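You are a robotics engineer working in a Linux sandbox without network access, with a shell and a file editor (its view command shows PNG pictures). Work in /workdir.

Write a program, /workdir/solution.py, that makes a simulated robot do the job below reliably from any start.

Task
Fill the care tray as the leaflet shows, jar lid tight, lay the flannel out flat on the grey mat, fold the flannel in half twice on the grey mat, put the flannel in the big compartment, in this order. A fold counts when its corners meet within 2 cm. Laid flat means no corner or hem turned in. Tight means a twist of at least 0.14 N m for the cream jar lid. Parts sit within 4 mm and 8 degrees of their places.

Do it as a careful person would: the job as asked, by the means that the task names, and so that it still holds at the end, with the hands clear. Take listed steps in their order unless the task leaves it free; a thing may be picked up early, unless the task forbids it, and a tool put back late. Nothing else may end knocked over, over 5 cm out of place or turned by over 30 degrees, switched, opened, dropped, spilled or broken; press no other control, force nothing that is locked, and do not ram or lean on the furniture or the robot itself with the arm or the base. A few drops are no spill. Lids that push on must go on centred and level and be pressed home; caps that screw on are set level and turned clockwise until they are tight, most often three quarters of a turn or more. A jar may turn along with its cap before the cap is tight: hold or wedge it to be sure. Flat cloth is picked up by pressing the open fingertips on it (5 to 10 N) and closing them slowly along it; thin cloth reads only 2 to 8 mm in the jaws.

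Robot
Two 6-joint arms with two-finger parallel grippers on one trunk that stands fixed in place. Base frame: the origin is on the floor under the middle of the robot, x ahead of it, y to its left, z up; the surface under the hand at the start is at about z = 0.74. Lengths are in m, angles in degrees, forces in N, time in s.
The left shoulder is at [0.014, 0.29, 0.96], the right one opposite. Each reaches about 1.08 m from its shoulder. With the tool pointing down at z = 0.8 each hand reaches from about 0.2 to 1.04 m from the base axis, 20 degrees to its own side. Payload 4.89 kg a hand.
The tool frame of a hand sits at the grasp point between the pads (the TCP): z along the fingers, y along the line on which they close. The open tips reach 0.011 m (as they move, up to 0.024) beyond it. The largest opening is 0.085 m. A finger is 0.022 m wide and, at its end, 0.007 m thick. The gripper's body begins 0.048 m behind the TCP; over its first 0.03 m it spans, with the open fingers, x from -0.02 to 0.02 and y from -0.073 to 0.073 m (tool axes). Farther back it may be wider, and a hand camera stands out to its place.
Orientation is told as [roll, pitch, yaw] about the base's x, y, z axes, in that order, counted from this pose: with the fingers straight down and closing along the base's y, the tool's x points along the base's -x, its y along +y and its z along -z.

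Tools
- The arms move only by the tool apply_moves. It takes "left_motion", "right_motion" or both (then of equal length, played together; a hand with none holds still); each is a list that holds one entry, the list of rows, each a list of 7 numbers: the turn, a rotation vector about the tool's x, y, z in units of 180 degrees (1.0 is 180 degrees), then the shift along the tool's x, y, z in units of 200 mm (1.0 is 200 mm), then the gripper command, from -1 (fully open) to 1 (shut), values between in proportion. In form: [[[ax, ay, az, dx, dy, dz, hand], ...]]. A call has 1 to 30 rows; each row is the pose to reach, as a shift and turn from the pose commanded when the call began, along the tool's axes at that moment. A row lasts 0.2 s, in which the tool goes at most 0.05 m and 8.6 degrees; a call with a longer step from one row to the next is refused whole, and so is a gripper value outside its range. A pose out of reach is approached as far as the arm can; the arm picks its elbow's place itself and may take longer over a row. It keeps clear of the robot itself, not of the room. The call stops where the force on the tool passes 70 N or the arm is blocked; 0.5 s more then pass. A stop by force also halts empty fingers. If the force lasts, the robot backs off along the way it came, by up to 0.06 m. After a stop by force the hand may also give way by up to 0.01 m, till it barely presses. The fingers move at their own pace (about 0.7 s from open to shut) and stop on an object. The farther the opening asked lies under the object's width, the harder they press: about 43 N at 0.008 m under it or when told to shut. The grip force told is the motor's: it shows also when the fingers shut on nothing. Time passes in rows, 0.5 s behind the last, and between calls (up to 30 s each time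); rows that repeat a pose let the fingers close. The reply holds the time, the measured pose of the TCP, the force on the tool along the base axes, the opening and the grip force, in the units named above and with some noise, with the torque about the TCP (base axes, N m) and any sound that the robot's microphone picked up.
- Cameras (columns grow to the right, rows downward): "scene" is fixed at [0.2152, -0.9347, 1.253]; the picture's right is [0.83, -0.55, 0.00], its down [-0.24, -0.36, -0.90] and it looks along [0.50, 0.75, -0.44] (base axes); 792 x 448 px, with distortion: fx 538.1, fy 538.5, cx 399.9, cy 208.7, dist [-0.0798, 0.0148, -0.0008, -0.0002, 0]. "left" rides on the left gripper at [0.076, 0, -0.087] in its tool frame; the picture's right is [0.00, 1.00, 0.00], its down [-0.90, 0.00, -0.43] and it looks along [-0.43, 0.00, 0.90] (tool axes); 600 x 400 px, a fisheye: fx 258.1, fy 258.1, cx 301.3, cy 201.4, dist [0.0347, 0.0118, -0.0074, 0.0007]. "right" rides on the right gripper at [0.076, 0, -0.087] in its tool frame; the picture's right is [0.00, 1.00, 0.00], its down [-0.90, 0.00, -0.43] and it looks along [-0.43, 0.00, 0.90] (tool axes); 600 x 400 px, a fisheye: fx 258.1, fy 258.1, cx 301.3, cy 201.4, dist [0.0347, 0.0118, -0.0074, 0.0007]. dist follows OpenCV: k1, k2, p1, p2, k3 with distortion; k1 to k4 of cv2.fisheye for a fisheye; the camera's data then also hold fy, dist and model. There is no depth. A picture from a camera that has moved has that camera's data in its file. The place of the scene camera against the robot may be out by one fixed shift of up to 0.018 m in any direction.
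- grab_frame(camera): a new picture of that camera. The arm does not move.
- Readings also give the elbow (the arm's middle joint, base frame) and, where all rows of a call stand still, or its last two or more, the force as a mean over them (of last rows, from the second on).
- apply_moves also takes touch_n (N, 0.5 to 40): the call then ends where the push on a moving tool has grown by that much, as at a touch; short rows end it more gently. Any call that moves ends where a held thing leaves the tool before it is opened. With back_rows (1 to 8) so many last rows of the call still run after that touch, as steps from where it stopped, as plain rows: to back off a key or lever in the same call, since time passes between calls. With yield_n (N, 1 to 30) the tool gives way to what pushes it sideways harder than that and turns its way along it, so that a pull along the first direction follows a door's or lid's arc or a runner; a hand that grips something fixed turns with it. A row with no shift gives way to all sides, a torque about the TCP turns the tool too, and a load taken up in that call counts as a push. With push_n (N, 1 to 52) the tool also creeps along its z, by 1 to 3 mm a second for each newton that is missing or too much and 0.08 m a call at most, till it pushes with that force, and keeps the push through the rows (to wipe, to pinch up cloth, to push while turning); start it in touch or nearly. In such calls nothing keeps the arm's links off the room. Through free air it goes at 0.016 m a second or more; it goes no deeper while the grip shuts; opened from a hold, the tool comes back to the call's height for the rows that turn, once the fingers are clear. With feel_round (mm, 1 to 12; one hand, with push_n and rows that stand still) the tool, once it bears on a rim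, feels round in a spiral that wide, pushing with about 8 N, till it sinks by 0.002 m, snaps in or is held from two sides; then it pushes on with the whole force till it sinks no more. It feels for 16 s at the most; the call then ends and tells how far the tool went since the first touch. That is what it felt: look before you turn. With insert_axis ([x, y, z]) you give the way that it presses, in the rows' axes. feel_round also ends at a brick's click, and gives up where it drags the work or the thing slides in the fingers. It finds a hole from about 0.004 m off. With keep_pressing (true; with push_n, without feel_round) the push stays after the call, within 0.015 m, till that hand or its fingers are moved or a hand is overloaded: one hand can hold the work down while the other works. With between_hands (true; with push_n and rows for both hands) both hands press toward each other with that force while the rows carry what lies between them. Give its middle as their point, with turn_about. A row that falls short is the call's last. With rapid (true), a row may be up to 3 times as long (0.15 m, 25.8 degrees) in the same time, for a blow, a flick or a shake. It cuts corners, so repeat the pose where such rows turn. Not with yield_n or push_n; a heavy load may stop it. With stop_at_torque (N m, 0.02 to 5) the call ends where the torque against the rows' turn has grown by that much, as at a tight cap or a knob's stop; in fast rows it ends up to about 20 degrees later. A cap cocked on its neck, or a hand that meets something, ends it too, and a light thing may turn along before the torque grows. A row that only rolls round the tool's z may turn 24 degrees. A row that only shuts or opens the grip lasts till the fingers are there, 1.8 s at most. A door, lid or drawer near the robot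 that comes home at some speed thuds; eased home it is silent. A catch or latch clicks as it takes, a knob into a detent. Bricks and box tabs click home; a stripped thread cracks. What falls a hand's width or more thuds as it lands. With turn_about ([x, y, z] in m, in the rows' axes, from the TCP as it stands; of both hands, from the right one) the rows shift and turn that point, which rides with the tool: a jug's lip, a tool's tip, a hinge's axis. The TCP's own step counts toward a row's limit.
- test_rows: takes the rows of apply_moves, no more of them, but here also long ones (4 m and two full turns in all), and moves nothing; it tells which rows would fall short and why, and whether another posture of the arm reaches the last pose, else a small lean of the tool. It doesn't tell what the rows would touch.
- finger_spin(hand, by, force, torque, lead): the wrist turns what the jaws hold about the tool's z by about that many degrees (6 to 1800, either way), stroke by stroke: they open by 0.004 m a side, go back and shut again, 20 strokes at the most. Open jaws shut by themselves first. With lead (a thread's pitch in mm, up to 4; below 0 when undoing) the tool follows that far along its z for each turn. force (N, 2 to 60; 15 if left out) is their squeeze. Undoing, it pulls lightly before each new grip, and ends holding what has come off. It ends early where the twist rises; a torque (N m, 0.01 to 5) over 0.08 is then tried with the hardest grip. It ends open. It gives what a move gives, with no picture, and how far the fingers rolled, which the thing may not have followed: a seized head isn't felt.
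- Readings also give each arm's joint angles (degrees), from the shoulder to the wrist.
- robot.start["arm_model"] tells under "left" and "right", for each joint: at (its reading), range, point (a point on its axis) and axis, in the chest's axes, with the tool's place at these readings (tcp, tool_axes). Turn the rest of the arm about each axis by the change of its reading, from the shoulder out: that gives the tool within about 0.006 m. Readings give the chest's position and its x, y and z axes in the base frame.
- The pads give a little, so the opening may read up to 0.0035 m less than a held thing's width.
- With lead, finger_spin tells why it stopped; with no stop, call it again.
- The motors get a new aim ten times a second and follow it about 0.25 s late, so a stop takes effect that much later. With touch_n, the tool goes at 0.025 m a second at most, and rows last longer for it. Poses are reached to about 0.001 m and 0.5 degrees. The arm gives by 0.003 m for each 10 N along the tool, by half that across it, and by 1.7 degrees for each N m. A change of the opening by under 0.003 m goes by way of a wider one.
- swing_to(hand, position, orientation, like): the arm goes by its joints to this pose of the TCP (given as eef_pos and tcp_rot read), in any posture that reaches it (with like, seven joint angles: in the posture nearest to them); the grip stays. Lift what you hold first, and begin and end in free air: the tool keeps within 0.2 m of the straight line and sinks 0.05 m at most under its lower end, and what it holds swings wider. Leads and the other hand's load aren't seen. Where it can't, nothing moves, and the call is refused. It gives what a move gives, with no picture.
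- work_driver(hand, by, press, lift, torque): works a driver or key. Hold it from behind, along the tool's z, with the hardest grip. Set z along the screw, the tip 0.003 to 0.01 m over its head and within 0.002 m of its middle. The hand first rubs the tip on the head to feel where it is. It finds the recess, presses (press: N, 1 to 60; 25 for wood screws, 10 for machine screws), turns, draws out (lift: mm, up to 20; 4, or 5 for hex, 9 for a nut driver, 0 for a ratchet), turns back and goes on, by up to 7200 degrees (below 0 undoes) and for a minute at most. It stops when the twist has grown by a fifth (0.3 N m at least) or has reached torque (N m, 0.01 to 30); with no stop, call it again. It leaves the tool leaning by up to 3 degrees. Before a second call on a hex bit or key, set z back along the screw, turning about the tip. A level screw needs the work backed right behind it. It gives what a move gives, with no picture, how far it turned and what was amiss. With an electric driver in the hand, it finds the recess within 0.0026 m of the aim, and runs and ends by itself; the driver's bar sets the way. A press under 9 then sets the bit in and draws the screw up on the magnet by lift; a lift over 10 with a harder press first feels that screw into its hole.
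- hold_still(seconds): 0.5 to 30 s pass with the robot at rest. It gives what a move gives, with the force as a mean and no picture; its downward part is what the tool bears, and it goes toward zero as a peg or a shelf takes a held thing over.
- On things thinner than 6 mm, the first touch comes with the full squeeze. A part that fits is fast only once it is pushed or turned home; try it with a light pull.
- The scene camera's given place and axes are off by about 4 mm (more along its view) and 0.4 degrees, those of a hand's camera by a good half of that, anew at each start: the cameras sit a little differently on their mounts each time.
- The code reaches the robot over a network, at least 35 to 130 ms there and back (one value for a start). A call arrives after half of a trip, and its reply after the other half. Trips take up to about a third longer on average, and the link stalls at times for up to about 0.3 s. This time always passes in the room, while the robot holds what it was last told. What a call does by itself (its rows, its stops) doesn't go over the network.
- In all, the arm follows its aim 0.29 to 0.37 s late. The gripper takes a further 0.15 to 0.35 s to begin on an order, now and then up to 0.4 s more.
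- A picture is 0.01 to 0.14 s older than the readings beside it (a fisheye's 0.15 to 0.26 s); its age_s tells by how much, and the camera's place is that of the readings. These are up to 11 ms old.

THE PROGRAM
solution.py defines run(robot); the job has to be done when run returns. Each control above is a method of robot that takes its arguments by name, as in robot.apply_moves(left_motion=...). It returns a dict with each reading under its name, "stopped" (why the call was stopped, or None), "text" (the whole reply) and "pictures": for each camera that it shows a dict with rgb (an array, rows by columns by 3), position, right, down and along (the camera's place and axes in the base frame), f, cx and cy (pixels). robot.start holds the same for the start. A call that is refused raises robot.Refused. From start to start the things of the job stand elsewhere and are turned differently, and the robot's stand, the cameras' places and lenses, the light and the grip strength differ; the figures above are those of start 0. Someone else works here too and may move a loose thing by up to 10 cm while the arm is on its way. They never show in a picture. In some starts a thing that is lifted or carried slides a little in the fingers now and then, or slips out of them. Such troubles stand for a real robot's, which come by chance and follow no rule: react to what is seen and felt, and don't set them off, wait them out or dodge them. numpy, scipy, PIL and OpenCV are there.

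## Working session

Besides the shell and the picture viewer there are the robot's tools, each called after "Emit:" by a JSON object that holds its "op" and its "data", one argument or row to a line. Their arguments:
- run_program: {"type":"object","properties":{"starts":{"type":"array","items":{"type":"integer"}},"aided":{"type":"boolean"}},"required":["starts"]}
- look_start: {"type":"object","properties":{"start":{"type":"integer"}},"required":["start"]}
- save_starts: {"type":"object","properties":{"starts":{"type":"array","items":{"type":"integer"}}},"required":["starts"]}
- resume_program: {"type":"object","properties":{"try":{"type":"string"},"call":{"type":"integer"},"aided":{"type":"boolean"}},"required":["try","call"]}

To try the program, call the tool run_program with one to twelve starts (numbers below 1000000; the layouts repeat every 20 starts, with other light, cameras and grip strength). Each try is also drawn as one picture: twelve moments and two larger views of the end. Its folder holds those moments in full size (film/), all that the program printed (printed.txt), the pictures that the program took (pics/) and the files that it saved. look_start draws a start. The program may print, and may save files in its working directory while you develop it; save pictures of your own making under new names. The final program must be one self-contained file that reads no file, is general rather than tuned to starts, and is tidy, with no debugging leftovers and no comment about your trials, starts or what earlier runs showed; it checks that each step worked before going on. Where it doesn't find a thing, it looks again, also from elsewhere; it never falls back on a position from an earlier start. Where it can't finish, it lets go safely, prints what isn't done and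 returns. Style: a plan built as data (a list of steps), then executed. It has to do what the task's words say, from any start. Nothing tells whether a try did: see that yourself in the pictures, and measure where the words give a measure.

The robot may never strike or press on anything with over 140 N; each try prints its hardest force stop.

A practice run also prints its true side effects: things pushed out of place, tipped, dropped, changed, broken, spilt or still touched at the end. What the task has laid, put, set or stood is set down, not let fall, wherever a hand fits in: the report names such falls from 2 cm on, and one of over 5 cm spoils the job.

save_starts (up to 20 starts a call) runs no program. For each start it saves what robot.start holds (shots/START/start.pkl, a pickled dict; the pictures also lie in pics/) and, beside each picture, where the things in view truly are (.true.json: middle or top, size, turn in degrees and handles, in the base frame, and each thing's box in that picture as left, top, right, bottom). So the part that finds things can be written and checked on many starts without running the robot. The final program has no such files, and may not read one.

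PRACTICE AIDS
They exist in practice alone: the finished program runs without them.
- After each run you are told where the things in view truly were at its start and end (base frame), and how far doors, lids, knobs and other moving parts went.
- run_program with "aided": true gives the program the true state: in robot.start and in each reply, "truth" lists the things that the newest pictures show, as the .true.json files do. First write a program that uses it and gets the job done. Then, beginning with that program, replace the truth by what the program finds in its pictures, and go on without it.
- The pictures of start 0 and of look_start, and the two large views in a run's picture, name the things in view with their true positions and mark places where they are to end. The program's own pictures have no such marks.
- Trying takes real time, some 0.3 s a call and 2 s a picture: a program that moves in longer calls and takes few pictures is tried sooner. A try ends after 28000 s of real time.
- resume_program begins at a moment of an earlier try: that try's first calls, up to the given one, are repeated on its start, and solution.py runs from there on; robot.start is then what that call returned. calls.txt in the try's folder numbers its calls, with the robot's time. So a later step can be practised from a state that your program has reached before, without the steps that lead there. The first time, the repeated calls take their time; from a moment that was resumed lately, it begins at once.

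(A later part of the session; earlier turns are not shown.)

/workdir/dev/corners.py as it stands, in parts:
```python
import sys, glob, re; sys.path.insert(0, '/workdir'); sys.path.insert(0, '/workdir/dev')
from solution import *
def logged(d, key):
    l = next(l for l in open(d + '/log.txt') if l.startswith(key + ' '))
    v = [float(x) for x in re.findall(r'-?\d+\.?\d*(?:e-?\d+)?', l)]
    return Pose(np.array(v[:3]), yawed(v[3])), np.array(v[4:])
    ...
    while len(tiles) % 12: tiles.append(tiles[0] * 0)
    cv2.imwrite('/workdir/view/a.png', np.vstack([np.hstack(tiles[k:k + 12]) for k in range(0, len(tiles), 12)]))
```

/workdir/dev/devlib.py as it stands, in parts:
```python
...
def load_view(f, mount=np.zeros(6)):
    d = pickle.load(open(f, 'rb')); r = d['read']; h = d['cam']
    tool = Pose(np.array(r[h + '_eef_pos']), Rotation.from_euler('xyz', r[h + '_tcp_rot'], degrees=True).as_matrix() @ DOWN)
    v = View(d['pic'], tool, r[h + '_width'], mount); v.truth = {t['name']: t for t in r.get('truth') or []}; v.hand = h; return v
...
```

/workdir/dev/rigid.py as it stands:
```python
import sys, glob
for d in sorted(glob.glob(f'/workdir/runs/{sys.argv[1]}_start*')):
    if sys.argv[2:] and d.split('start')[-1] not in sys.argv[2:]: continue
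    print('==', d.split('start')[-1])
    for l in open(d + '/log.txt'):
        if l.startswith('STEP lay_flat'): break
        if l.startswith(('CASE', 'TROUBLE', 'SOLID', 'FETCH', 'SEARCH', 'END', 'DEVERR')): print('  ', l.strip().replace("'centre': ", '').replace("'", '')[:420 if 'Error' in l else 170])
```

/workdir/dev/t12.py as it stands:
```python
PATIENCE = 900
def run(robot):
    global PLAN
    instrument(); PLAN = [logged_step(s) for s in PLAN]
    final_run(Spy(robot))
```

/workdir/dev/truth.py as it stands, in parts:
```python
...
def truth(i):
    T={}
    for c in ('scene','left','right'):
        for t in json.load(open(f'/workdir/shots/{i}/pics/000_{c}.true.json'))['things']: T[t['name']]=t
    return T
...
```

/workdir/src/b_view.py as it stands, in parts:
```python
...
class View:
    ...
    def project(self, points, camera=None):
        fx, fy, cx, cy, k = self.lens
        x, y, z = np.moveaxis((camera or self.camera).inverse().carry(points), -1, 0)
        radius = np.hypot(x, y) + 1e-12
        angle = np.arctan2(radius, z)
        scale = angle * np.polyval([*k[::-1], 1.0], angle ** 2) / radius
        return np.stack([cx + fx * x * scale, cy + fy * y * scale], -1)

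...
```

Emit:
{"op": "run_program", "data": {
  "starts": [120,121,122,123,124,125,126,127,128,129,130,131],
  "aided": true
}}

```text
start 120: the program ran to its end; ended at 145 s after 73 calls; force stops 0; side effects: none; picture: runs/055_start120/film.png
truly, at the start (base frame, m): care tray middle [0.859, -0.38, 0.756], turned -175.0 degrees; black polish tin middle [0.532, -0.501, 0.751], turned 137.0 degrees; brown polish tin middle [0.39, -0.377, 0.751], turned -32.0 degrees; suede block middle [0.604, -0.297, 0.753], turned -93.0 degrees; horsehair brush middle [0.678, -0.524, 0.756], turned -179.0 degrees; shoe cream jar middle [0.683, -0.407, 0.762], turned 66.0 degrees; cream jar lid middle [0.658, -0.208, 0.747], turned -106.0 degrees; flannel middle [0.67, 0.299, 0.759], its own corners [[0.569, 0.283, 0.743], [0.67, 0.268, 0.741], [0.777, 0.274, 0.741], [0.64, 0.371, 0.741]], 24% lying open; grey mat top [0.628, 0.045, 0.742], turned -90.0 degrees; big compartment top [0.852, -0.308, 0.746], turned -175.0 degrees; heel trim middle [0.601, -0.653, 0.756], turned -90.0 degrees; heel lift middle [0.685, -0.653, 0.752], turned -90.0 degrees; heel tip middle [0.769, -0.653, 0.758], turned -90.0 degrees; heel block middle [0.517, -0.653, 0.754], turned -90.0 degrees; steel shank middle [0.568, -0.731, 0.772], turned -90.0 degrees; cork filler middle [0.693, -0.731, 0.755], turned -90.0 degrees
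truly, at the end (base frame, m): care tray middle [0.859, -0.38, 0.756], turned -175.0 degrees; black polish tin middle [0.92, -0.433, 0.771], turned 123.0 degrees; brown polish tin middle [0.39, -0.377, 0.751], turned -32.0 degrees; suede block middle [0.604, -0.297, 0.753], turned -93.0 degrees; horsehair brush middle [0.678, -0.524, 0.756], turned -179.0 degrees; shoe cream jar middle [0.683, -0.407, 0.762], turned 66.0 degrees; cream jar lid middle [0.658, -0.208, 0.747], turned -106.0 degrees; flannel middle [0.67, 0.299, 0.759], its own corners [[0.569, 0.283, 0.743], [0.67, 0.268, 0.741], [0.777, 0.274, 0.741], [0.64, 0.371, 0.741]], 24% lying open; grey mat top [0.628, 0.045, 0.742], turned -90.0 degrees; big compartment top [0.852, -0.308, 0.746], turned -175.0 degrees; right blue pump middle [0.579, 0.587, 0.781], turned -180.0 degrees; left blue pump middle [0.668, 0.587, 0.781], turned -180.0 degrees; heel tip middle [0.769, -0.653, 0.758], turned -90.0 degrees; pulp toe form middle [0.756, 0.566, 0.755], turned -180.0 degrees; drying sachet middle [0.756, 0.475, 0.748], turned -90.0 degrees; heel lift middle [0.685, -0.653, 0.752], turned -90.0 degrees
Setback at 'put the black polish tin in its pocket': made on purpose

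start 121: the program ran to its end; ended at 343 s after 199 calls; force stops 0; side effects: none; picture: runs/055_start121/film.png
truly, at the start (base frame, m): care tray middle [0.606, -0.197, 0.756], turned -88.0 degrees; black polish tin middle [0.585, -0.341, 0.751], turned -91.0 degrees; brown polish tin middle [0.746, -0.433, 0.751], turned 10.0 degrees; suede block middle [0.607, -0.442, 0.753], turned -165.0 degrees; horsehair brush middle [0.704, -0.35, 0.756], turned -16.0 degrees; shoe cream jar middle [0.825, -0.324, 0.762], turned 127.0 degrees; cream jar lid middle [0.521, -0.509, 0.747], turned -135.0 degrees; flannel middle [0.676, 0.332, 0.758], its own corners [[0.576, 0.344, 0.741], [0.676, 0.302, 0.741], [0.76, 0.264, 0.744], [0.683, 0.406, 0.741]], 25% lying open; grey mat top [0.678, 0.095, 0.742], turned -90.0 degrees; big compartment top [0.534, -0.199, 0.746], turned -88.0 degrees; heel trim middle [0.651, -0.603, 0.756], turned -90.0 degrees; heel lift middle [0.735, -0.603, 0.752], turned -90.0 degrees; leaflet middle [0.947, 0.12, 0.873], turned -90.0 degrees; heel tip middle [0.819, -0.603, 0.758], turned -90.0 degrees; heel block middle [0.567, -0.603, 0.754], turned -90.0 degrees; drying sachet middle [0.806, 0.525, 0.748], turned -90.0 degrees
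truly, at the end (base frame, m): care tray middle [0.606, -0.197, 0.756], turned -88.0 degrees; black polish tin middle [0.585, -0.341, 0.751], turned -91.0 degrees; brown polish tin middle [0.572, -0.237, 0.757], turned 19.0 degrees; suede block middle [0.607, -0.442, 0.753], turned -165.0 degrees; horsehair brush middle [0.704, -0.35, 0.756], turned -16.0 degrees; shoe cream jar middle [0.825, -0.324, 0.762], turned 127.0 degrees; cream jar lid middle [0.521, -0.509, 0.747], turned -135.0 degrees; flannel middle [0.676, 0.332, 0.758], its own corners [[0.576, 0.344, 0.741], [0.676, 0.302, 0.741], [0.76, 0.264, 0.744], [0.683, 0.406, 0.741]], 25% lying open; grey mat top [0.678, 0.095, 0.742], turned -90.0 degrees; big compartment top [0.534, -0.199, 0.746], turned -88.0 degrees; right blue pump middle [0.629, 0.636, 0.781], turned 180.0 degrees; left blue pump middle [0.718, 0.636, 0.781], turned 180.0 degrees; pulp toe form middle [0.806, 0.616, 0.755], turned -180.0 degrees; drying sachet middle [0.806, 0.525, 0.748], turned -90.0 degrees; pulp toe form middle [0.806, 0.716, 0.755], turned -180.0 degrees; heel trim middle [0.651, -0.603, 0.756], turned -90.0 degrees
Setback at 'put the brown polish tin in its pocket': made on purpose
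solution.py:1108: RuntimeWarning: Mean of empty slice.
  return pose.nudged((0, 0, 0, np.pi * (part is not JAR and pose.R[2, 2] < 0), 0, 0)), covered(best).mean()
  ret = ret.dtype.type(ret / rcount)
Setback at 'put the brown polish tin in its pocket': the brown polish tin does not show clearly
Setback at 'put the brown polish tin in its pocket': the brown polish tin does not show clearly

start 122: the program ran to its end; ended at 165 s after 80 calls; force stops 0; side effects: none; picture: runs/055_start122/film.png
truly, at the start (base frame, m): care tray middle [0.616, -0.1, 0.758], turned 161.0 degrees; black polish tin middle [0.573, -0.377, 0.751], turned 146.0 degrees; brown polish tin middle [0.844, -0.252, 0.751], turned 104.0 degrees; suede block middle [0.763, -0.36, 0.753], turned 151.0 degrees; horsehair brush middle [0.439, -0.371, 0.756], turned 132.0 degrees; shoe cream jar middle [0.774, -0.455, 0.762], turned -128.0 degrees; cream jar lid middle [0.693, -0.52, 0.747], turned 81.0 degrees; flannel middle [0.685, 0.362, 0.759], its own corners [[0.592, 0.398, 0.741], [0.68, 0.335, 0.741], [0.771, 0.292, 0.741], [0.693, 0.435, 0.741]], 23% lying open; grey mat top [0.678, 0.095, 0.742], turned -90.0 degrees; big compartment top [0.64, -0.032, 0.748], turned 161.0 degrees; heel trim middle [0.651, -0.603, 0.756], turned -90.0 degrees; heel lift middle [0.735, -0.603, 0.752], turned -90.0 degrees; heel block middle [0.567, -0.603, 0.754], turned -90.0 degrees; leaflet middle [0.947, 0.12, 0.873], turned -90.0 degrees; heel tip middle [0.819, -0.603, 0.758], turned -90.0 degrees
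truly, at the end (base frame, m): care tray middle [0.616, -0.1, 0.758], turned 161.0 degrees; black polish tin middle [0.65, -0.175, 0.773], turned 77.0 degrees; brown polish tin middle [0.844, -0.252, 0.751], turned 104.0 degrees; suede block middle [0.763, -0.36, 0.753], turned 151.0 degrees; horsehair brush middle [0.439, -0.371, 0.756], turned 132.0 degrees; shoe cream jar middle [0.774, -0.455, 0.762], turned -128.0 degrees; cream jar lid middle [0.693, -0.52, 0.747], turned 81.0 degrees; flannel middle [0.685, 0.362, 0.759], its own corners [[0.592, 0.398, 0.741], [0.68, 0.335, 0.741], [0.771, 0.292, 0.741], [0.693, 0.435, 0.741]], 23% lying open; grey mat top [0.678, 0.095, 0.742], turned -90.0 degrees; big compartment top [0.64, -0.032, 0.748], turned 161.0 degrees; right blue pump middle [0.629, 0.636, 0.781], turned 180.0 degrees; left blue pump middle [0.718, 0.636, 0.781], turned 180.0 degrees; leaflet middle [0.947, 0.12, 0.873], turned -90.0 degrees; pulp toe form middle [0.806, 0.616, 0.755], turned -180.0 degrees; drying sachet middle [0.806, 0.525, 0.748], turned -90.0 degrees
Setback at 'put the black polish tin in its pocket': made on purpose

start 123: the program ran to its end; ended at 243 s after 130 calls; force stops 0; side effects: none; picture: runs/055_start123/film.png
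truly, at the start (base frame, m): care tray middle [0.682, -0.304, 0.756], turned -89.0 degrees; black polish tin middle [0.432, -0.412, 0.751], turned 48.0 degrees; brown polish tin middle [0.594, -0.578, 0.751], turned -95.0 degrees; suede block middle [0.7, -0.592, 0.753], turned 53.0 degrees; horsehair brush middle [0.735, -0.507, 0.756], turned -15.0 degrees; shoe cream jar middle [0.985, -0.354, 0.762], turned 102.0 degrees; cream jar lid middle [0.845, -0.573, 0.747], turned -156.0 degrees; flannel middle [0.737, 0.224, 0.757], its own corners [[0.638, 0.228, 0.744], [0.723, 0.189, 0.741], [0.832, 0.16, 0.743], [0.72, 0.274, 0.741]], 25% lying open; grey mat top [0.728, -0.005, 0.742], turned -90.0 degrees; big compartment top [0.61, -0.305, 0.746], turned -89.0 degrees; heel trim middle [0.701, -0.703, 0.756], turned -90.0 degrees; heel block middle [0.617, -0.703, 0.754], turned -90.0 degrees; heel lift middle [0.785, -0.703, 0.752], turned -90.0 degrees; heel tip middle [0.869, -0.703, 0.758], turned -90.0 degrees; steel shank middle [0.667, -0.781, 0.772], turned -90.0 degrees
truly, at the end (base frame, m): care tray middle [0.682, -0.304, 0.756], turned -89.0 degrees; black polish tin middle [0.432, -0.412, 0.751], turned 48.0 degrees; brown polish tin middle [0.502, 0.055, 0.751], turned -123.0 degrees; suede block middle [0.7, -0.592, 0.753], turned 53.0 degrees; horsehair brush middle [0.735, -0.507, 0.756], turned -15.0 degrees; shoe cream jar middle [0.985, -0.354, 0.762], turned 102.0 degrees; cream jar lid middle [0.845, -0.573, 0.747], turned -156.0 degrees; flannel middle [0.737, 0.224, 0.757], its own corners [[0.638, 0.228, 0.744], [0.723, 0.189, 0.741], [0.832, 0.16, 0.743], [0.72, 0.274, 0.741]], 25% lying open; grey mat top [0.728, -0.005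, 0.742], turned -90.0 degrees; big compartment top [0.61, -0.305, 0.746], turned -89.0 degrees; leaflet middle [0.992, 0.0, 0.873], turned -92.0 degrees; heel trim middle [0.701, -0.703, 0.756], turned -90.0 degrees; heel lift middle [0.785, -0.703, 0.752], turned -90.0 degrees
Setback at 'put the brown polish tin in its pocket': made on purpose
Setback at 'put the brown polish tin in its pocket': the brown polish tin does not show clearly

start 124: the program ran to its end; ended at 167 s after 82 calls; force stops 0; side effects: none; picture: runs/055_start124/film.png
truly, at the start (base frame, m): care tray middle [0.743, -0.176, 0.756], turned -90.0 degrees; black polish tin middle [0.415, -0.23, 0.751], turned -91.0 degrees; brown polish tin middle [0.913, -0.408, 0.751], turned -96.0 degrees; suede block middle [0.819, -0.429, 0.753], turned -97.0 degrees; horsehair brush middle [0.484, -0.439, 0.756], turned -147.0 degrees; shoe cream jar middle [0.661, -0.383, 0.762], turned 11.0 degrees; cream jar lid middle [0.861, -0.339, 0.747], turned -174.0 degrees; flannel middle [0.73, 0.397, 0.753], its own corners [[0.619, 0.367, 0.747], [0.734, 0.355, 0.741], [0.838, 0.38, 0.741], [0.737, 0.518, 0.741]], 30% lying open; grey mat top [0.728, 0.145, 0.742], turned -90.0 degrees; big compartment top [0.671, -0.177, 0.746], turned -90.0 degrees; heel block middle [0.617, -0.553, 0.754], turned -90.0 degrees; heel trim middle [0.701, -0.553, 0.756], turned -90.0 degrees; leaflet middle [0.99, 0.155, 0.873], turned -89.0 degrees
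truly, at the end (base frame, m): care tray middle [0.743, -0.176, 0.756], turned -90.0 degrees; black polish tin middle [0.415, -0.23, 0.751], turned -91.0 degrees; brown polish tin middle [0.913, -0.408, 0.751], turned -96.0 degrees; suede block middle [0.804, -0.177, 0.773], turned -90.0 degrees; horsehair brush middle [0.484, -0.439, 0.756], turned -147.0 degrees; shoe cream jar middle [0.661, -0.383, 0.762], turned 11.0 degrees; cream jar lid middle [0.861, -0.339, 0.747], turned -174.0 degrees; flannel middle [0.73, 0.397, 0.753], its own corners [[0.619, 0.367, 0.747], [0.734, 0.355, 0.741], [0.838, 0.38, 0.741], [0.737, 0.518, 0.741]], 30% lying open; grey mat top [0.728, 0.145, 0.742], turned -90.0 degrees; big compartment top [0.671, -0.177, 0.746], turned -90.0 degrees; leaflet middle [0.99, 0.155, 0.873], turned -89.0 degrees; heel lift middle [0.785, -0.553, 0.752], turned -90.0 degrees; heel trim middle [0.701, -0.553, 0.756], turned -90.0 degrees; heel tip middle [0.869, -0.553, 0.758], turned -90.0 degrees
Setback at 'put the suede block in its pocket': made on purpose

start 125: the program ran to its end; ended at 138 s after 73 calls; force stops 0; side effects: none; picture: runs/055_start125/film.png
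truly, at the start (base frame, m): care tray middle [0.674, -0.254, 0.756], turned -99.0 degrees; black polish tin middle [0.961, -0.513, 0.751], turned -45.0 degrees; brown polish tin middle [0.74, -0.528, 0.751], turned -77.0 degrees; suede block middle [0.894, -0.427, 0.753], turned -27.0 degrees; horsehair brush middle [0.758, -0.425, 0.756], turned -171.0 degrees; shoe cream jar middle [0.956, -0.366, 0.762], turned -9.0 degrees; cream jar lid middle [0.631, -0.463, 0.747], turned -158.0 degrees; flannel middle [0.797, 0.317, 0.754], its own corners [[0.697, 0.269, 0.741], [0.805, 0.265, 0.741], [0.912, 0.302, 0.741], [0.787, 0.404, 0.743]], 33% lying open; grey mat top [0.778, 0.045, 0.742], turned -90.0 degrees; big compartment top [0.603, -0.242, 0.746], turned -99.0 degrees
truly, at the end (base frame, m): care tray middle [0.674, -0.254, 0.756], turned -99.0 degrees; black polish tin middle [0.961, -0.513, 0.751], turned -45.0 degrees; brown polish tin middle [0.74, -0.528, 0.751], turned -77.0 degrees; suede block middle [0.733, -0.264, 0.773], turned -100.0 degrees; horsehair brush middle [0.758, -0.425, 0.756], turned -171.0 degrees; shoe cream jar middle [0.956, -0.366, 0.762], turned -9.0 degrees; cream jar lid middle [0.631, -0.463, 0.747], turned -158.0 degrees; flannel middle [0.797, 0.317, 0.754], its own corners [[0.697, 0.269, 0.741], [0.805, 0.265, 0.741], [0.912, 0.302, 0.741], [0.787, 0.404, 0.743]], 33% lying open; grey mat top [0.778, 0.045, 0.742], turned -90.0 degrees; big compartment top [0.603, -0.242, 0.746], turned -99.0 degrees; left blue pump middle [0.818, 0.587, 0.781], turned -180.0 degrees; heel trim middle [0.751, -0.653, 0.756], turned -90.0 degrees; heel block middle [0.667, -0.653, 0.754], turned -90.0 degrees
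Setback at 'put the suede block in its pocket': made on purpose

start 126: the program ran to its end; ended at 205 s after 90 calls; force stops 0; side effects: none; picture: runs/055_start126/film.png
truly, at the start (base frame, m): care tray middle [0.648, -0.305, 0.756], turned -90.0 degrees; black polish tin middle [0.65, -0.553, 0.751], turned -160.0 degrees; brown polish tin middle [0.491, -0.607, 0.751], turned 75.0 degrees; suede block middle [0.509, -0.496, 0.753], turned 22.0 degrees; horsehair brush middle [0.621, -0.475, 0.756], turned 12.0 degrees; shoe cream jar middle [0.887, -0.401, 0.762], turned 19.0 degrees; cream jar lid middle [0.359, -0.337, 0.747], turned 45.0 degrees; flannel middle [0.586, 0.249, 0.756], its own corners [[0.46, 0.221, 0.741], [0.575, 0.203, 0.741], [0.696, 0.224, 0.741], [0.538, 0.331, 0.741]], 33% lying open; grey mat top [0.628, -0.005, 0.742], turned -90.0 degrees; big compartment top [0.576, -0.305, 0.746], turned -90.0 degrees; leaflet middle [0.897, 0.02, 0.873], turned -90.0 degrees
truly, at the end (base frame, m): care tray middle [0.648, -0.305, 0.756], turned -90.0 degrees; black polish tin middle [0.65, -0.553, 0.751], turned -160.0 degrees; brown polish tin middle [0.491, -0.607, 0.751], turned 75.0 degrees; suede block middle [0.509, -0.496, 0.753], turned 22.0 degrees; horsehair brush middle [0.406, 0.053, 0.756], turned 145.0 degrees; shoe cream jar middle [0.887, -0.401, 0.762], turned 19.0 degrees; cream jar lid middle [0.359, -0.337, 0.747], turned 45.0 degrees; flannel middle [0.586, 0.249, 0.756], its own corners [[0.46, 0.221, 0.741], [0.575, 0.203, 0.741], [0.696, 0.224, 0.741], [0.538, 0.331, 0.741]], 33% lying open; grey mat top [0.628, -0.005, 0.742], turned -90.0 degrees; big compartment top [0.576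, -0.305, 0.746], turned -90.0 degrees; leaflet middle [0.897, 0.02, 0.873], turned -90.0 degrees; heel lift middle [0.685, -0.703, 0.752], turned -90.0 degrees; heel trim middle [0.601, -0.703, 0.756], turned -90.0 degrees
Setback at 'put the horsehair brush in its pocket': made on purpose
Setback at 'put the horsehair brush in its pocket': the horsehair brush does not stand upright

start 127: the program ran to its end; ended at 137 s after 72 calls; force stops 0; side effects: none; picture: runs/055_start127/film.png
truly, at the start (base frame, m): care tray middle [0.727, -0.146, 0.757], turned 92.0 degrees; black polish tin middle [0.62, -0.344, 0.751], turned -111.0 degrees; brown polish tin middle [0.7, -0.468, 0.751], turned 133.0 degrees; suede block middle [0.858, -0.414, 0.753], turned 148.0 degrees; horsehair brush middle [0.727, -0.334, 0.756], turned -111.0 degrees; shoe cream jar middle [0.792, -0.475, 0.762], turned -89.0 degrees; cream jar lid middle [0.984, -0.24, 0.747], turned 120.0 degrees; flannel middle [0.827, 0.333, 0.757], its own corners [[0.725, 0.353, 0.742], [0.824, 0.304, 0.741], [0.917, 0.271, 0.741], [0.828, 0.426, 0.744]], 24% lying open; grey mat top [0.778, 0.095, 0.742], turned -90.0 degrees; big compartment top [0.799, -0.144, 0.747], turned 92.0 degrees; leaflet middle [1.047, 0.12, 0.873], turned -90.0 degrees; drying sachet middle [0.906, 0.525, 0.748], turned -90.0 degrees
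truly, at the end (base frame, m): care tray middle [0.727, -0.146, 0.757], turned 92.0 degrees; black polish tin middle [0.62, -0.344, 0.751], turned -111.0 degrees; brown polish tin middle [0.7, -0.468, 0.751], turned 133.0 degrees; suede block middle [0.858, -0.414, 0.753], turned 148.0 degrees; horsehair brush middle [0.599, -0.179, 0.777], turned 90.0 degrees; shoe cream jar middle [0.792, -0.475, 0.762], turned -89.0 degrees; cream jar lid middle [0.984, -0.24, 0.747], turned 120.0 degrees; flannel middle [0.827, 0.333, 0.757], its own corners [[0.725, 0.353, 0.742], [0.824, 0.304, 0.741], [0.917, 0.271, 0.741], [0.828, 0.426, 0.744]], 24% lying open; grey mat top [0.778, 0.095, 0.742], turned -90.0 degrees; big compartment top [0.799, -0.144, 0.747], turned 92.0 degrees; leaflet middle [1.047, 0.12, 0.873], turned -90.0 degrees; left blue pump middle [0.818, 0.636, 0.781], turned 180.0 degrees
Setback at 'put the horsehair brush in its pocket': made on purpose

start 128: the program ran to its end; ended at 270 s after 137 calls; force stops 0; side effects: none; picture: runs/055_start128/film.png
truly, at the start (base frame, m): care tray middle [0.648, -0.155, 0.756], turned -90.0 degrees; black polish tin middle [0.351, -0.261, 0.751], turned 175.0 degrees; brown polish tin middle [0.476, -0.451, 0.751], turned 13.0 degrees; suede block middle [0.907, -0.282, 0.753], turned -49.0 degrees; horsehair brush middle [0.481, -0.357, 0.756], turned -178.0 degrees; shoe cream jar middle [0.652, -0.329, 0.762], turned 5.0 degrees; cream jar lid middle [0.625, -0.42, 0.747], turned 41.0 degrees; flannel middle [0.603, 0.386, 0.759], its own corners [[0.502, 0.413, 0.741], [0.597, 0.354, 0.741], [0.683, 0.308, 0.743], [0.634, 0.463, 0.741]], 26% lying open; grey mat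 top [0.628, 0.145, 0.742], turned -90.0 degrees; big compartment top [0.576, -0.155, 0.746], turned -90.0 degrees; leaflet middle [0.897, 0.17, 0.873], turned -90.0 degrees; heel trim middle [0.601, -0.553, 0.756], turned -90.0 degrees; heel block middle [0.517, -0.553, 0.754], turned -90.0 degrees; heel lift middle [0.685, -0.553, 0.752], turned -90.0 degrees; heel tip middle [0.769, -0.553, 0.758], turned -90.0 degrees
truly, at the end (base frame, m): care tray middle [0.648, -0.155, 0.756], turned -90.0 degrees; black polish tin middle [0.351, -0.261, 0.751], turned 175.0 degrees; brown polish tin middle [0.476, -0.451, 0.751], turned 13.0 degrees; suede block middle [0.907, -0.282, 0.753], turned -49.0 degrees; horsehair brush middle [0.481, -0.357, 0.756], turned -178.0 degrees; shoe cream jar middle [0.777, -0.217, 0.784], turned -90.0 degrees; cream jar lid middle [0.625, -0.42, 0.747], turned 41.0 degrees; flannel middle [0.603, 0.386, 0.759], its own corners [[0.502, 0.413, 0.741], [0.597, 0.354, 0.741], [0.683, 0.308, 0.743], [0.634, 0.463, 0.741]], 26% lying open; grey mat top [0.628, 0.145, 0.742], turned -90.0 degrees; big compartment top [0.576, -0.155, 0.746], turned -90.0 degrees; right blue pump middle [0.579, 0.686, 0.781], turned 180.0 degrees; left blue pump middle [0.668, 0.686, 0.781], turned 180.0 degrees; drying sachet middle [0.756, 0.575, 0.748], turned -90.0 degrees; leaflet middle [0.897, 0.17, 0.873], turned -90.0 degrees; heel lift middle [0.685, -0.553, 0.752], turned -90.0 degrees
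Setback at 'put the shoe cream jar in its pocket': made on purpose
Setback at 'put the shoe cream jar in its pocket': the right hand fell short
Setback at 'put the shoe cream jar in its pocket': the shoe cream jar does not sit in its pocket
Setback at 'put the shoe cream jar in its pocket': the shoe cream jar does not show clearly

start 129: the program ran to its end; ended at 294 s after 157 calls; force stops 0; side effects: none; picture: runs/055_start129/film.png
truly, at the start (base frame, m): care tray middle [0.584, -0.174, 0.757], turned -104.0 degrees; black polish tin middle [0.58, -0.403, 0.751], turned 137.0 degrees; brown polish tin middle [0.718, -0.366, 0.751], turned -75.0 degrees; suede block middle [0.424, -0.372, 0.753], turned 164.0 degrees; horsehair brush middle [0.818, -0.432, 0.756], turned 7.0 degrees; shoe cream jar middle [0.948, -0.258, 0.762], turned -117.0 degrees; cream jar lid middle [0.684, -0.502, 0.747], turned 138.0 degrees; flannel middle [0.68, 0.371, 0.757], its own corners [[0.572, 0.4, 0.741], [0.665, 0.345, 0.741], [0.775, 0.317, 0.741], [0.681, 0.459, 0.742]], 26% lying open; grey mat top [0.678, 0.095, 0.742], turned -90.0 degrees; big compartment top [0.514, -0.157, 0.747], turned -104.0 degrees; heel trim middle [0.651, -0.603, 0.756], turned -90.0 degrees; heel lift middle [0.735, -0.603, 0.752], turned -90.0 degrees; heel block middle [0.567, -0.603, 0.754], turned -90.0 degrees; heel tip middle [0.819, -0.603, 0.758], turned -90.0 degrees
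truly, at the end (base frame, m): care tray middle [0.584, -0.174, 0.757], turned -104.0 degrees; black polish tin middle [0.58, -0.403, 0.751], turned 137.0 degrees; brown polish tin middle [0.718, -0.366, 0.751], turned -75.0 degrees; suede block middle [0.424, -0.372, 0.753], turned 164.0 degrees; horsehair brush middle [0.818, -0.432, 0.756], turned 7.0 degrees; shoe cream jar middle [0.649, -0.222, 0.792], turned -107.0 degrees; cream jar lid middle [0.684, -0.502, 0.747], turned 138.0 degrees; flannel middle [0.68, 0.371, 0.757], its own corners [[0.572, 0.4, 0.741], [0.665, 0.345, 0.741], [0.775, 0.317, 0.741], [0.681, 0.459, 0.742]], 26% lying open; grey mat top [0.678, 0.095, 0.742], turned -90.0 degrees; big compartment top [0.514, -0.157, 0.747], turned -104.0 degrees; right blue pump middle [0.629, 0.637, 0.781], turned -180.0 degrees; left blue pump middle [0.718, 0.637, 0.781], turned -180.0 degrees; pulp toe form middle [0.806, 0.616, 0.755], turned -180.0 degrees; drying sachet middle [0.806, 0.525, 0.748], turned -90.0 degrees; pulp toe form middle [0.806, 0.716, 0.755], turned -180.0 degrees
Setback at 'put the shoe cream jar in its pocket': made on purpose
solution.py:1108: RuntimeWarning: Mean of empty slice.
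  return pose.nudged((0, 0, 0, np.pi * (part is not JAR and pose.R[2, 2] < 0), 0, 0)), covered(best).mean()
  ret = ret.dtype.type(ret / rcount)
Setback at 'put the shoe cream jar in its pocket': the shoe cream jar does not show clearly
Setback at 'put the shoe cream jar in its pocket': the shoe cream jar does not show clearly

start 130: the program ran to its end; ended at 199 s after 85 calls; force stops 0; side effects: none; picture: runs/055_start130/film.png
truly, at the start (base frame, m): care tray middle [0.682, -0.25, 0.756], turned -91.0 degrees; black polish tin middle [0.652, -0.46, 0.751], turned -117.0 degrees; brown polish tin middle [0.69, -0.56, 0.751], turned 166.0 degrees; suede block middle [0.899, -0.513, 0.753], turned -180.0 degrees; horsehair brush middle [0.393, -0.385, 0.756], turned 15.0 degrees; shoe cream jar middle [0.83, -0.396, 0.762], turned -109.0 degrees; cream jar lid middle [0.777, -0.49, 0.747], turned -97.0 degrees; flannel middle [0.735, 0.324, 0.756], its own corners [[0.634, 0.346, 0.744], [0.722, 0.289, 0.741], [0.829, 0.265, 0.741], [0.745, 0.393, 0.741]], 27% lying open; grey mat top [0.728, 0.045, 0.742], turned -90.0 degrees; big compartment top [0.61, -0.249, 0.746], turned -91.0 degrees; heel trim middle [0.701, -0.653, 0.756], turned -90.0 degrees; heel lift middle [0.785, -0.653, 0.752], turned -90.0 degrees; heel block middle [0.617, -0.653, 0.754], turned -90.0 degrees; heel tip middle [0.869, -0.653, 0.758], turned -90.0 degrees; steel shank middle [0.667, -0.731, 0.772], turned -90.0 degrees; cork filler middle [0.793, -0.731, 0.755], turned -90.0 degrees
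truly, at the end (base frame, m): care tray middle [0.687, -0.239, 0.756], turned -96.0 degrees; black polish tin middle [0.652, -0.46, 0.751], turned -117.0 degrees; brown polish tin middle [0.69, -0.56, 0.751], turned 166.0 degrees; suede block middle [0.899, -0.513, 0.753], turned -180.0 degrees; horsehair brush middle [0.393, -0.385, 0.756], turned 15.0 degrees; shoe cream jar middle [0.808, -0.311, 0.782], turned -96.0 degrees; cream jar lid middle [0.808, -0.311, 0.801], turned 80.0 degrees; flannel middle [0.735, 0.324, 0.756], its own corners [[0.634, 0.346, 0.744], [0.722, 0.289, 0.741], [0.829, 0.265, 0.741], [0.745, 0.393, 0.741]], 27% lying open; grey mat top [0.728, 0.045, 0.742], turned -90.0 degrees; big compartment top [0.615, -0.232, 0.746], turned -96.0 degrees; right blue pump middle [0.679, 0.586, 0.781], turned 180.0 degrees; left blue pump middle [0.768, 0.586, 0.781], turned 180.0 degrees; leaflet middle [0.991, 0.06, 0.873], turned -89.0 degrees
Setback at 'screw the jar's lid tight': the cream jar lid is not in the fingers

start 131: the program ran to its end; ended at 236 s after 121 calls; force stops 0; side effects: none; picture: runs/055_start131/film.png
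truly, at the start (base frame, m): care tray middle [0.645, -0.089, 0.758], turned -167.0 degrees; black polish tin middle [0.633, -0.447, 0.751], turned -22.0 degrees; brown polish tin middle [0.376, -0.373, 0.751], turned 9.0 degrees; suede block middle [0.438, -0.197, 0.753], turned 53.0 degrees; horsehair brush middle [0.721, -0.348, 0.756], turned -29.0 degrees; shoe cream jar middle [0.917, -0.173, 0.762], turned 164.0 degrees; cream jar lid middle [0.335, -0.196, 0.747], turned 88.0 degrees; flannel middle [0.668, 0.435, 0.757], its own corners [[0.587, 0.471, 0.747], [0.66, 0.403, 0.741], [0.764, 0.38, 0.741], [0.705, 0.507, 0.741]], 24% lying open; grey mat top [0.628, 0.145, 0.742], turned -90.0 degrees; big compartment top [0.629, -0.019, 0.748], turned -167.0 degrees; leaflet middle [0.902, 0.153, 0.873], turned -90.0 degrees; drying sachet middle [0.756, 0.575, 0.748], turned -90.0 degrees
truly, at the end (base frame, m): care tray middle [0.645, -0.089, 0.758], turned -168.0 degrees; black polish tin middle [0.633, -0.447, 0.751], turned -22.0 degrees; brown polish tin middle [0.376, -0.373, 0.751], turned 9.0 degrees; suede block middle [0.438, -0.197, 0.753], turned 53.0 degrees; horsehair brush middle [0.721, -0.348, 0.756], turned -29.0 degrees; shoe cream jar middle [0.614, -0.227, 0.782], turned -168.0 degrees; cream jar lid middle [0.659, -0.166, 0.777], turned -161.0 degrees; flannel middle [0.668, 0.435, 0.757], its own corners [[0.587, 0.471, 0.747], [0.66, 0.403, 0.741], [0.764, 0.38, 0.741], [0.705, 0.507, 0.741]], 24% lying open; grey mat top [0.628, 0.145, 0.742], turned -90.0 degrees; big compartment top [0.629, -0.019, 0.748], turned -168.0 degrees; right blue pump middle [0.579, 0.686, 0.781], turned 180.0 degrees; left blue pump middle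 [0.668, 0.686, 0.781], turned 180.0 degrees; leaflet middle [0.902, 0.153, 0.873], turned -90.0 degrees; pulp toe form middle [0.756, 0.666, 0.755], turned -180.0 degrees; drying sachet middle [0.756, 0.575, 0.748], turned -90.0 degrees; pulp toe form middle [0.756, 0.766, 0.755], turned -180.0 degrees
Setback at 'screw the jar's lid tight': made on purpose
Setback at 'screw the jar's lid tight': the cream jar lid does not show clearly
```

```bash
cd /workdir; python3 dev/rigid.py 055 | grep -v "made on purpose" | cut -c1-135
```

```text
== 120
   CASE black polish tin
   SOLID 42 black polish tin str 0.80 tilt 50 yaw 25 err [-2.0, 0.0, 1.0] {[0.813, -0.446, 0.777], yaw: 153.0, tilt: 13}
   FETCH black polish tin 0
   SOLID 55 black polish tin str 1.01 tilt 0 yaw -157 err [0.0, 1.0, -0.0] {[0.405, 0.104, 0.752], yaw: 117.0, tilt: 0}
   END ok t144 ERR [0.3, -0.5, 0.5] yaw 0 tilt 0
== 121
   CASE brown polish tin
   SOLID 41 brown polish tin str 0.00 tilt 53 yaw 167 err [132.0, -165.0, 12.0] {[0.572, -0.237, 0.757], yaw: 19.0, tilt: 0}
   SEARCH brown polish tin
   SOLID 63 brown polish tin str nan tilt 59 yaw 175 err [-7.0, 27.0, 70.0] {[0.572, -0.237, 0.757], yaw: 19.0, tilt: 0}
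   SEARCH brown polish tin
   SOLID 85 brown polish tin str 0.00 tilt 69 yaw 73 err [293.0, 41.0, 13.0] {[0.572, -0.237, 0.757], yaw: 19.0, tilt: 0}
   SEARCH brown polish tin
   TROUBLE t178 Trouble the brown polish tin does not show clearly
   SEARCH brown polish tin
   SEARCH brown polish tin
   SEARCH brown polish tin
   SEARCH brown polish tin
   SEARCH brown polish tin
   TROUBLE t340 Trouble the brown polish tin does not show clearly
   END FAILED t342 ERR [94.8, -13.7, 14.5] yaw 0 tilt 0
== 122
   CASE black polish tin
   FETCH black polish tin 1
   SOLID 47 black polish tin str 0.78 tilt 87 yaw 152 err [-1.0, 2.0, 1.0] {[0.447, 0.148, 0.767], yaw: 61.0, tilt: 85}
   FETCH black polish tin 1
   SOLID 64 black polish tin str 0.99 tilt 0 yaw 140 err [0.0, 0.0, -0.0] {[0.453, 0.155, 0.752], yaw: 82.0, tilt: 0}
   END ok t165 ERR [0.4, -0.5, 0.5] yaw 0 tilt 1
== 123
   CASE brown polish tin
   FETCH brown polish tin 2
   SOLID 52 brown polish tin str 0.67 tilt 0 yaw -153 err [0.0, 0.0, 1.0] {[0.502, 0.055, 0.751], yaw: -123.0, tilt: 180}
   SEARCH brown polish tin
   SEARCH brown polish tin
   SEARCH brown polish tin
   SEARCH brown polish tin
   TROUBLE t240 Trouble the brown polish tin does not show clearly
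   END FAILED t242 ERR [239.5, -414.7, 20.5] yaw 0 tilt 180
== 124
   CASE suede block
   FETCH suede block 1
   SOLID 48 suede block str 1.17 tilt 89 yaw 99 err [-0.0, -0.0, 2.0] {[0.508, 0.205, 0.765], yaw: -125.0, tilt: 90}
   FETCH suede block 1
   SOLID 65 suede block str 1.29 tilt 1 yaw 55 err [-1.0, -0.0, 2.0] {[0.504, 0.204, 0.753], yaw: -125.0, tilt: 180}
   END ok t167 ERR [-0.8, 0.9, 0.0] yaw 1 tilt 180
== 125
   CASE suede block
   SOLID 42 suede block str 0.81 tilt 19 yaw 89 err [-0.0, 1.0, -2.0] {[0.726, -0.213, 0.78], yaw: -92.0, tilt: 17}
   FETCH suede block 0
   SOLID 55 suede block str 1.28 tilt 1 yaw 46 err [0.0, -0.0, 0.0] {[0.55, 0.107, 0.753], yaw: -132.0, tilt: 0}
   END ok t137 ERR [0.5, 0.4, 0.0] yaw 0 tilt 0
== 126
   CASE horsehair brush
   SOLID 42 horsehair brush str 0.59 tilt 79 yaw -91 err [1.0, -1.0, -2.0] {[0.733, -0.303, 0.785], yaw: 90.0, tilt: 0}
   FETCH horsehair brush 0
   SOLID 55 horsehair brush str 1.22 tilt 88 yaw 139 err [-1.0, -0.0, 2.0] {[0.397, 0.06, 0.756], yaw: 144.0, tilt: 0}
   FETCH horsehair brush 0
   SOLID 68 horsehair brush str 1.24 tilt 89 yaw 146 err [-1.0, -0.0, 2.0] {[0.404, 0.054, 0.756], yaw: 145.0, tilt: 0}
   FETCH horsehair brush 0
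   SOLID 81 horsehair brush str 1.25 tilt 88 yaw 147 err [-0.0, -1.0, 2.0] {[0.399, 0.057, 0.756], yaw: 145.0, tilt: 0}
   FETCH horsehair brush 0
   TROUBLE t200 Trouble the horsehair brush does not stand upright
   END FAILED t205 ERR [373.2, -327.6, 20.0] yaw -55 tilt 0
== 127
   CASE horsehair brush
   SOLID 41 horsehair brush str 0.98 tilt 71 yaw -96 err [1.0, -1.0, -2.0] {[0.751, -0.182, 0.763], yaw: -95.0, tilt: 1}
   FETCH horsehair brush 0
   SOLID 54 horsehair brush str 1.15 tilt 11 yaw 136 err [1.0, 1.0, 2.0] {[0.555, 0.154, 0.756], yaw: 139.0, tilt: 0}
   END ok t137 ERR [-0.2, -0.9, -0.4] yaw -0 tilt 1
== 128
   CASE shoe cream jar
   FETCH shoe cream jar 1
   SOLID 48 shoe cream jar str 0.99 tilt 91 yaw 147 err [-1.0, 0.0, 0.0] {[0.406, 0.204, 0.762], yaw: 152.0, tilt: 90}
   FETCH shoe cream jar 1
   TROUBLE t112 Blocked the right hand fell short
   SOLID 66 shoe cream jar str 1.03 tilt 3 yaw 158 err [1.0, 1.0, 3.0] {[0.395, 0.209, 0.762], yaw: 68.0, tilt: 90}
   TROUBLE t164 Trouble the shoe cream jar does not sit in its pocket
   SOLID 91 shoe cream jar str 0.03 tilt 48 yaw 171 err [163.0, -82.0, -7.0] {[0.777, -0.217, 0.784], yaw: -90.0, tilt: 85}
   SEARCH shoe cream jar
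   SOLID 105 shoe cream jar str -0.29 tilt 32 yaw 144 err [-132.0, -220.0, -9.0] {[0.777, -0.217, 0.784], yaw: -90.0, tilt: 85}
   SEARCH shoe cream jar
   SOLID 119 shoe cream jar str -0.21 tilt 34 yaw -139 err [-122.0, -217.0, -8.0] {[0.777, -0.217, 0.784], yaw: -90.0, tilt: 85}
   SEARCH shoe cream jar
   TROUBLE t262 Trouble the shoe cream jar does not show clearly
   END FAILED t269 ERR [-0.6, 3.7, -2.0] yaw 0 tilt 85
== 129
   CASE shoe cream jar
   SOLID 41 shoe cream jar str 0.38 tilt 176 yaw 162 err [-1.0, 1.0, -15.0] {[0.649, -0.222, 0.792], yaw: -107.0, tilt: 1}
   SEARCH shoe cream jar
   SOLID 63 shoe cream jar str nan tilt 93 yaw -84 err [90.0, -79.0, 33.0] {[0.649, -0.222, 0.792], yaw: -107.0, tilt: 1}
   SEARCH shoe cream jar
   SOLID 85 shoe cream jar str 0.20 tilt 98 yaw -123 err [88.0, -65.0, 5.0] {[0.649, -0.222, 0.792], yaw: -107.0, tilt: 1}
   SEARCH shoe cream jar
   TROUBLE t184 Trouble the shoe cream jar does not show clearly
   SOLID 111 shoe cream jar str 0.68 tilt 95 yaw -75 err [95.0, -86.0, -7.0] {[0.649, -0.222, 0.792], yaw: -107.0, tilt: 1}
   SOLID 117 shoe cream jar str 0.30 tilt 87 yaw -109 err [-5.0, 3.0, -10.0] {[0.649, -0.222, 0.792], yaw: -107.0, tilt: 1}
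   SEARCH shoe cream jar
   SOLID 139 shoe cream jar str nan tilt 142 yaw -15 err [58.0, -25.0, 40.0] {[0.649, -0.222, 0.792], yaw: -107.0, tilt: 1}
   SEARCH shoe cream jar
   TROUBLE t286 Trouble the shoe cream jar does not show clearly
   END FAILED t293 ERR [44.0, -41.2, -9.1] yaw 3 tilt 1
== 130
   CASE cream jar lid
   FETCH cream jar lid 2
   SOLID 57 cream jar lid str 1.32 tilt 1 yaw -131 err [0.0, 1.0, 0.0] {[0.861, -0.479, 0.747], yaw: -93.0, tilt: 0}
   SOLID 63 cream jar lid str 1.17 tilt 2 yaw -100 err [0.0, 0.0, 1.0] {[0.861, -0.479, 0.747], yaw: -93.0, tilt: 0}
   END ok t199 ERR [0.4, -0.3, -33.9] yaw 0 tilt 0
== 131
   CASE cream jar lid
   SOLID 59 cream jar lid str -0.33 tilt 79 yaw 112 err [6.0, 3.0, -16.0] {[0.659, -0.166, 0.777], yaw: -161.0, tilt: 180}
   SEARCH cream jar lid
   SOLID 81 cream jar lid str 0.00 tilt 69 yaw -120 err [175.0, 164.0, -14.0] {[0.659, -0.166, 0.777], yaw: -161.0, tilt: 180}
   SEARCH cream jar lid
   SOLID 103 cream jar lid str 0.00 tilt 46 yaw 17 err [163.0, 156.0, -16.0] {[0.659, -0.166, 0.777], yaw: -161.0, tilt: 180}
   SEARCH cream jar lid
   TROUBLE t229 Trouble the cream jar lid does not show clearly
   END FAILED t236 ERR [-44.5, -60.4, -8.0] yaw 0 tilt 180
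```

```bash
cd /workdir && cat dev/corners.py | head -14; cat dev/mont.py; python3 - <<'EOF'
import sys; sys.path.insert(0,'/workdir'); sys.path.insert(0,'/workdir/dev')
import cv2, numpy as np, glob
from corners import *
rows=[]
for s,n,name in ((121,41,'brown polish tin'),(123,52,'brown polish tin'),(128,66,'shoe cream jar'),(128,91,'shoe cream jar'),(129,41,'shoe cream jar'),(131,59,'cream jar lid'),(126,55,'horsehair brush'),(120,42,'black polish tin')):
    d=f'/workdir/runs/055_start{s}'; me=logged(d,'tray')[1]
    fs=[f for f in sorted(glob.glob(d+'/p*.pkl')) if int(f[-7:-4])<=n][-3:]; ims=[]
    for f in fs:
        v=load_view(f,me); c=np.int32(v.project(np.array(v.truth[name]['centre']))) if name in v.truth else np.array([300,200])
        im=np.ascontiguousarray(np.clip(v.rgb,0,255).astype(np.uint8)[...,::-1]); im=cv2.copyMakeBorder(im,100,100,100,100,cv2.BORDER_CONSTANT)[c[1]+20:,c[0]+20:][:160,:160]
        ims.append(cv2.resize(im,(240,240)))
    im=np.hstack(ims); cv2.putText(im,str(s),(3,20),0,0.7,(0,0,255),2); rows.append(im)
cv2.imwrite('/workdir/view/a.png',np.vstack([np.hstack(rows[i:i+2]) for i in range(0,8,2)]))
EOF
grep -A14 "FETCH shoe" runs/055_start128/log.txt | tail -n 15 | cut -c1-150; grep -A12 "FETCH cream" runs/055_start130/log.txt | cut -c1-170
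```

```text
import sys, glob, re; sys.path.insert(0, '/workdir'); sys.path.insert(0, '/workdir/dev')
from solution import *
def logged(d, key):
    l = next(l for l in open(d + '/log.txt') if l.startswith(key + ' '))
    v = [float(x) for x in re.findall(r'-?\d+\.?\d*(?:e-?\d+)?', l)]
    return Pose(np.array(v[:3]), yawed(v[3])), np.array(v[4:])
def shows(run, tag):
    for d in sorted(glob.glob(f'/workdir/runs/{run}_start*')):
        for l in open(d + '/log.txt'):
            w = l.split()
            if w and w[0] == 'SHOW' and (tag is None or w[2] in tag):
                mat, me = logged(d, 'mat'); v = load_view(d + '/p%03d.pkl' % int(w[1]), me)
                if v.hand == 'right': v = load_view(d + '/p%03d.pkl' % int(w[1]), logged(d, 'tray')[1])
                yield d.split('start')[-1], int(w[1]), w[2], v, mat
import cv2, numpy as np, sys
def mont(files, cols, out, scale=1.0, labels=None):
    ims=[cv2.imread(f) if isinstance(f,str) else f for f in files]
    ims=[cv2.resize(i,None,fx=scale,fy=scale,interpolation=cv2.INTER_AREA if scale<1 else cv2.INTER_CUBIC) for i in ims]
    h=max(i.shape[0] for i in ims); w=max(i.shape[1] for i in ims)
    rows=(len(ims)+cols-1)//cols
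    M=np.zeros((rows*h,cols*w,3),np.uint8)
    for k,i in enumerate(ims):
        r,c=divmod(k,cols); M[r*h:r*h+i.shape[0],c*w:c*w+i.shape[1]]=i
        if labels: cv2.putText(M,str(labels[k]),(c*w+5,r*h+20),0,0.6,(0,0,255),2)
    cv2.imwrite(out,M)
FETCH shoe cream jar 1
#49 apply t=97  r [0.4034, 0.2044, 0.8161] [0.0, 0.2, 59.8] F[-0.1, -0.5, 0.0] w0.0631
#50 apply t=100 {'touch_n': 4} r [0.406, 0.2038, 0.781] [0.0, 0.2, 59.8] F[-0.8, 0.6, -0.1] w0.0631
#51 apply t=102  r [0.4058, 0.2039, 0.7809] [0.0, 0.2, 60.0] F[-0.3, 0.0, -0.2] w0.0444
#52 apply t=106  r [0.4013, 0.204, 0.8302] [0.1, 0.1, -28.5] F[-0.4, -0.1, -0.8] w0.0440
#53 apply t=108 {'touch_n': 3} r [0.4022, 0.2048, 0.8084] [0.2, 0.1, -28.5] F[-0.7, -1.3, 2.7] w0.0136 stopped in row 8 (right hand): touch
#54 apply t=112  r [0.3948, 0.2097, 0.7791] [0.7, -30.8, -29.2] F[1.3, -0.6, 6.7] w0.0603 right hand out of reach, approached as far as the arm can: r
TROUBLE t112 Blocked the right hand fell short 
STEP free_fingers shoe cream jar t112
#55 apply t=115  r [0.4024, 0.2056, 0.8259] [0.3, -31.2, -29.0] F[-0.1, 0.4, 0.3] w0.0546
#56 apply t=119 {'touch_n': 3} r [0.4035, 0.2052, 0.763] [0.1, -31.2, -28.9] F[0.0, 0.0, 0.7] w0.0546 stopped in row 19 (right hand): touch
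#57 apply t=120  r [0.4035, 0.2052, 0.763] [0.2, -31.2, -28.9] F[-0.6, -0.2, 0.6] w0.0637
#58 apply t=122  r [0.4023, 0.2049, 0.7975] [0.2, -31.2, -28.9] F[0.5, 0.1, 0.9] w0.0637
STEP stand_up shoe cream jar t121
#59 apply t=126  r [0.7356, -0.1519, 0.9511] [0.1, 0.0, 0.2] F[0.7, 1.1, -0.3] w0.0853
FETCH cream jar lid 2
#44 apply t=76  r [0.7758, -0.4945, 0.8043] [0.0, -0.1, 0.2] F[-0.1, 0.1, -0.5] w0.0590
#45 apply t=78 {'touch_n': 4} r [0.7771, -0.4882, 0.7658] [0.0, -0.1, 0.2] F[-0.3, 0.0, -0.5] w0.0590
#46 apply t=80  r [0.7771, -0.4883, 0.7658] [0.0, -0.1, 0.0] F[0.4, 0.2, -0.3] w0.0366
#47 apply t=81  r [0.7771, -0.4883, 0.7658] [0.0, -0.1, 0.0] F[-0.3, 1.0, -1.1] w0.0000
STEP free_fingers cream jar lid t81
#48 apply t=82  r [0.7771, -0.4883, 0.7658] [0.0, -0.1, 0.0] F[-0.1, -0.2, -0.4] w0.0101
#49 apply t=84  r [0.7768, -0.4869, 0.8003] [0.0, -0.1, 0.0] F[0.1, -0.1, 0.3] w0.0101
STEP stand_up cream jar lid t83
#50 apply t=87  r [0.7658, -0.2548, 0.9507] [0.0, 0.0, -0.1] F[-0.2, -0.1, -0.1] w0.0849
#51 pic right FL [[0.634, 0.346, 0.744], [0.722, 0.289, 0.741], [0.829, 0.265, 0.741], [0.745, 0.393, 0.741]] open 0.27 top 0.791
#52 apply t=91  r [0.7766, -0.4744, 0.8666] [0.2, 0.1, -95.1] F[-0.2, 0.3, -0.2] w0.0849
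#53 pic right FL [[0.634, 0.346, 0.744], [0.722, 0.289, 0.741], [0.829, 0.265, 0.741], [0.745, 0.393, 0.741]] open 0.27 top 0.791
```

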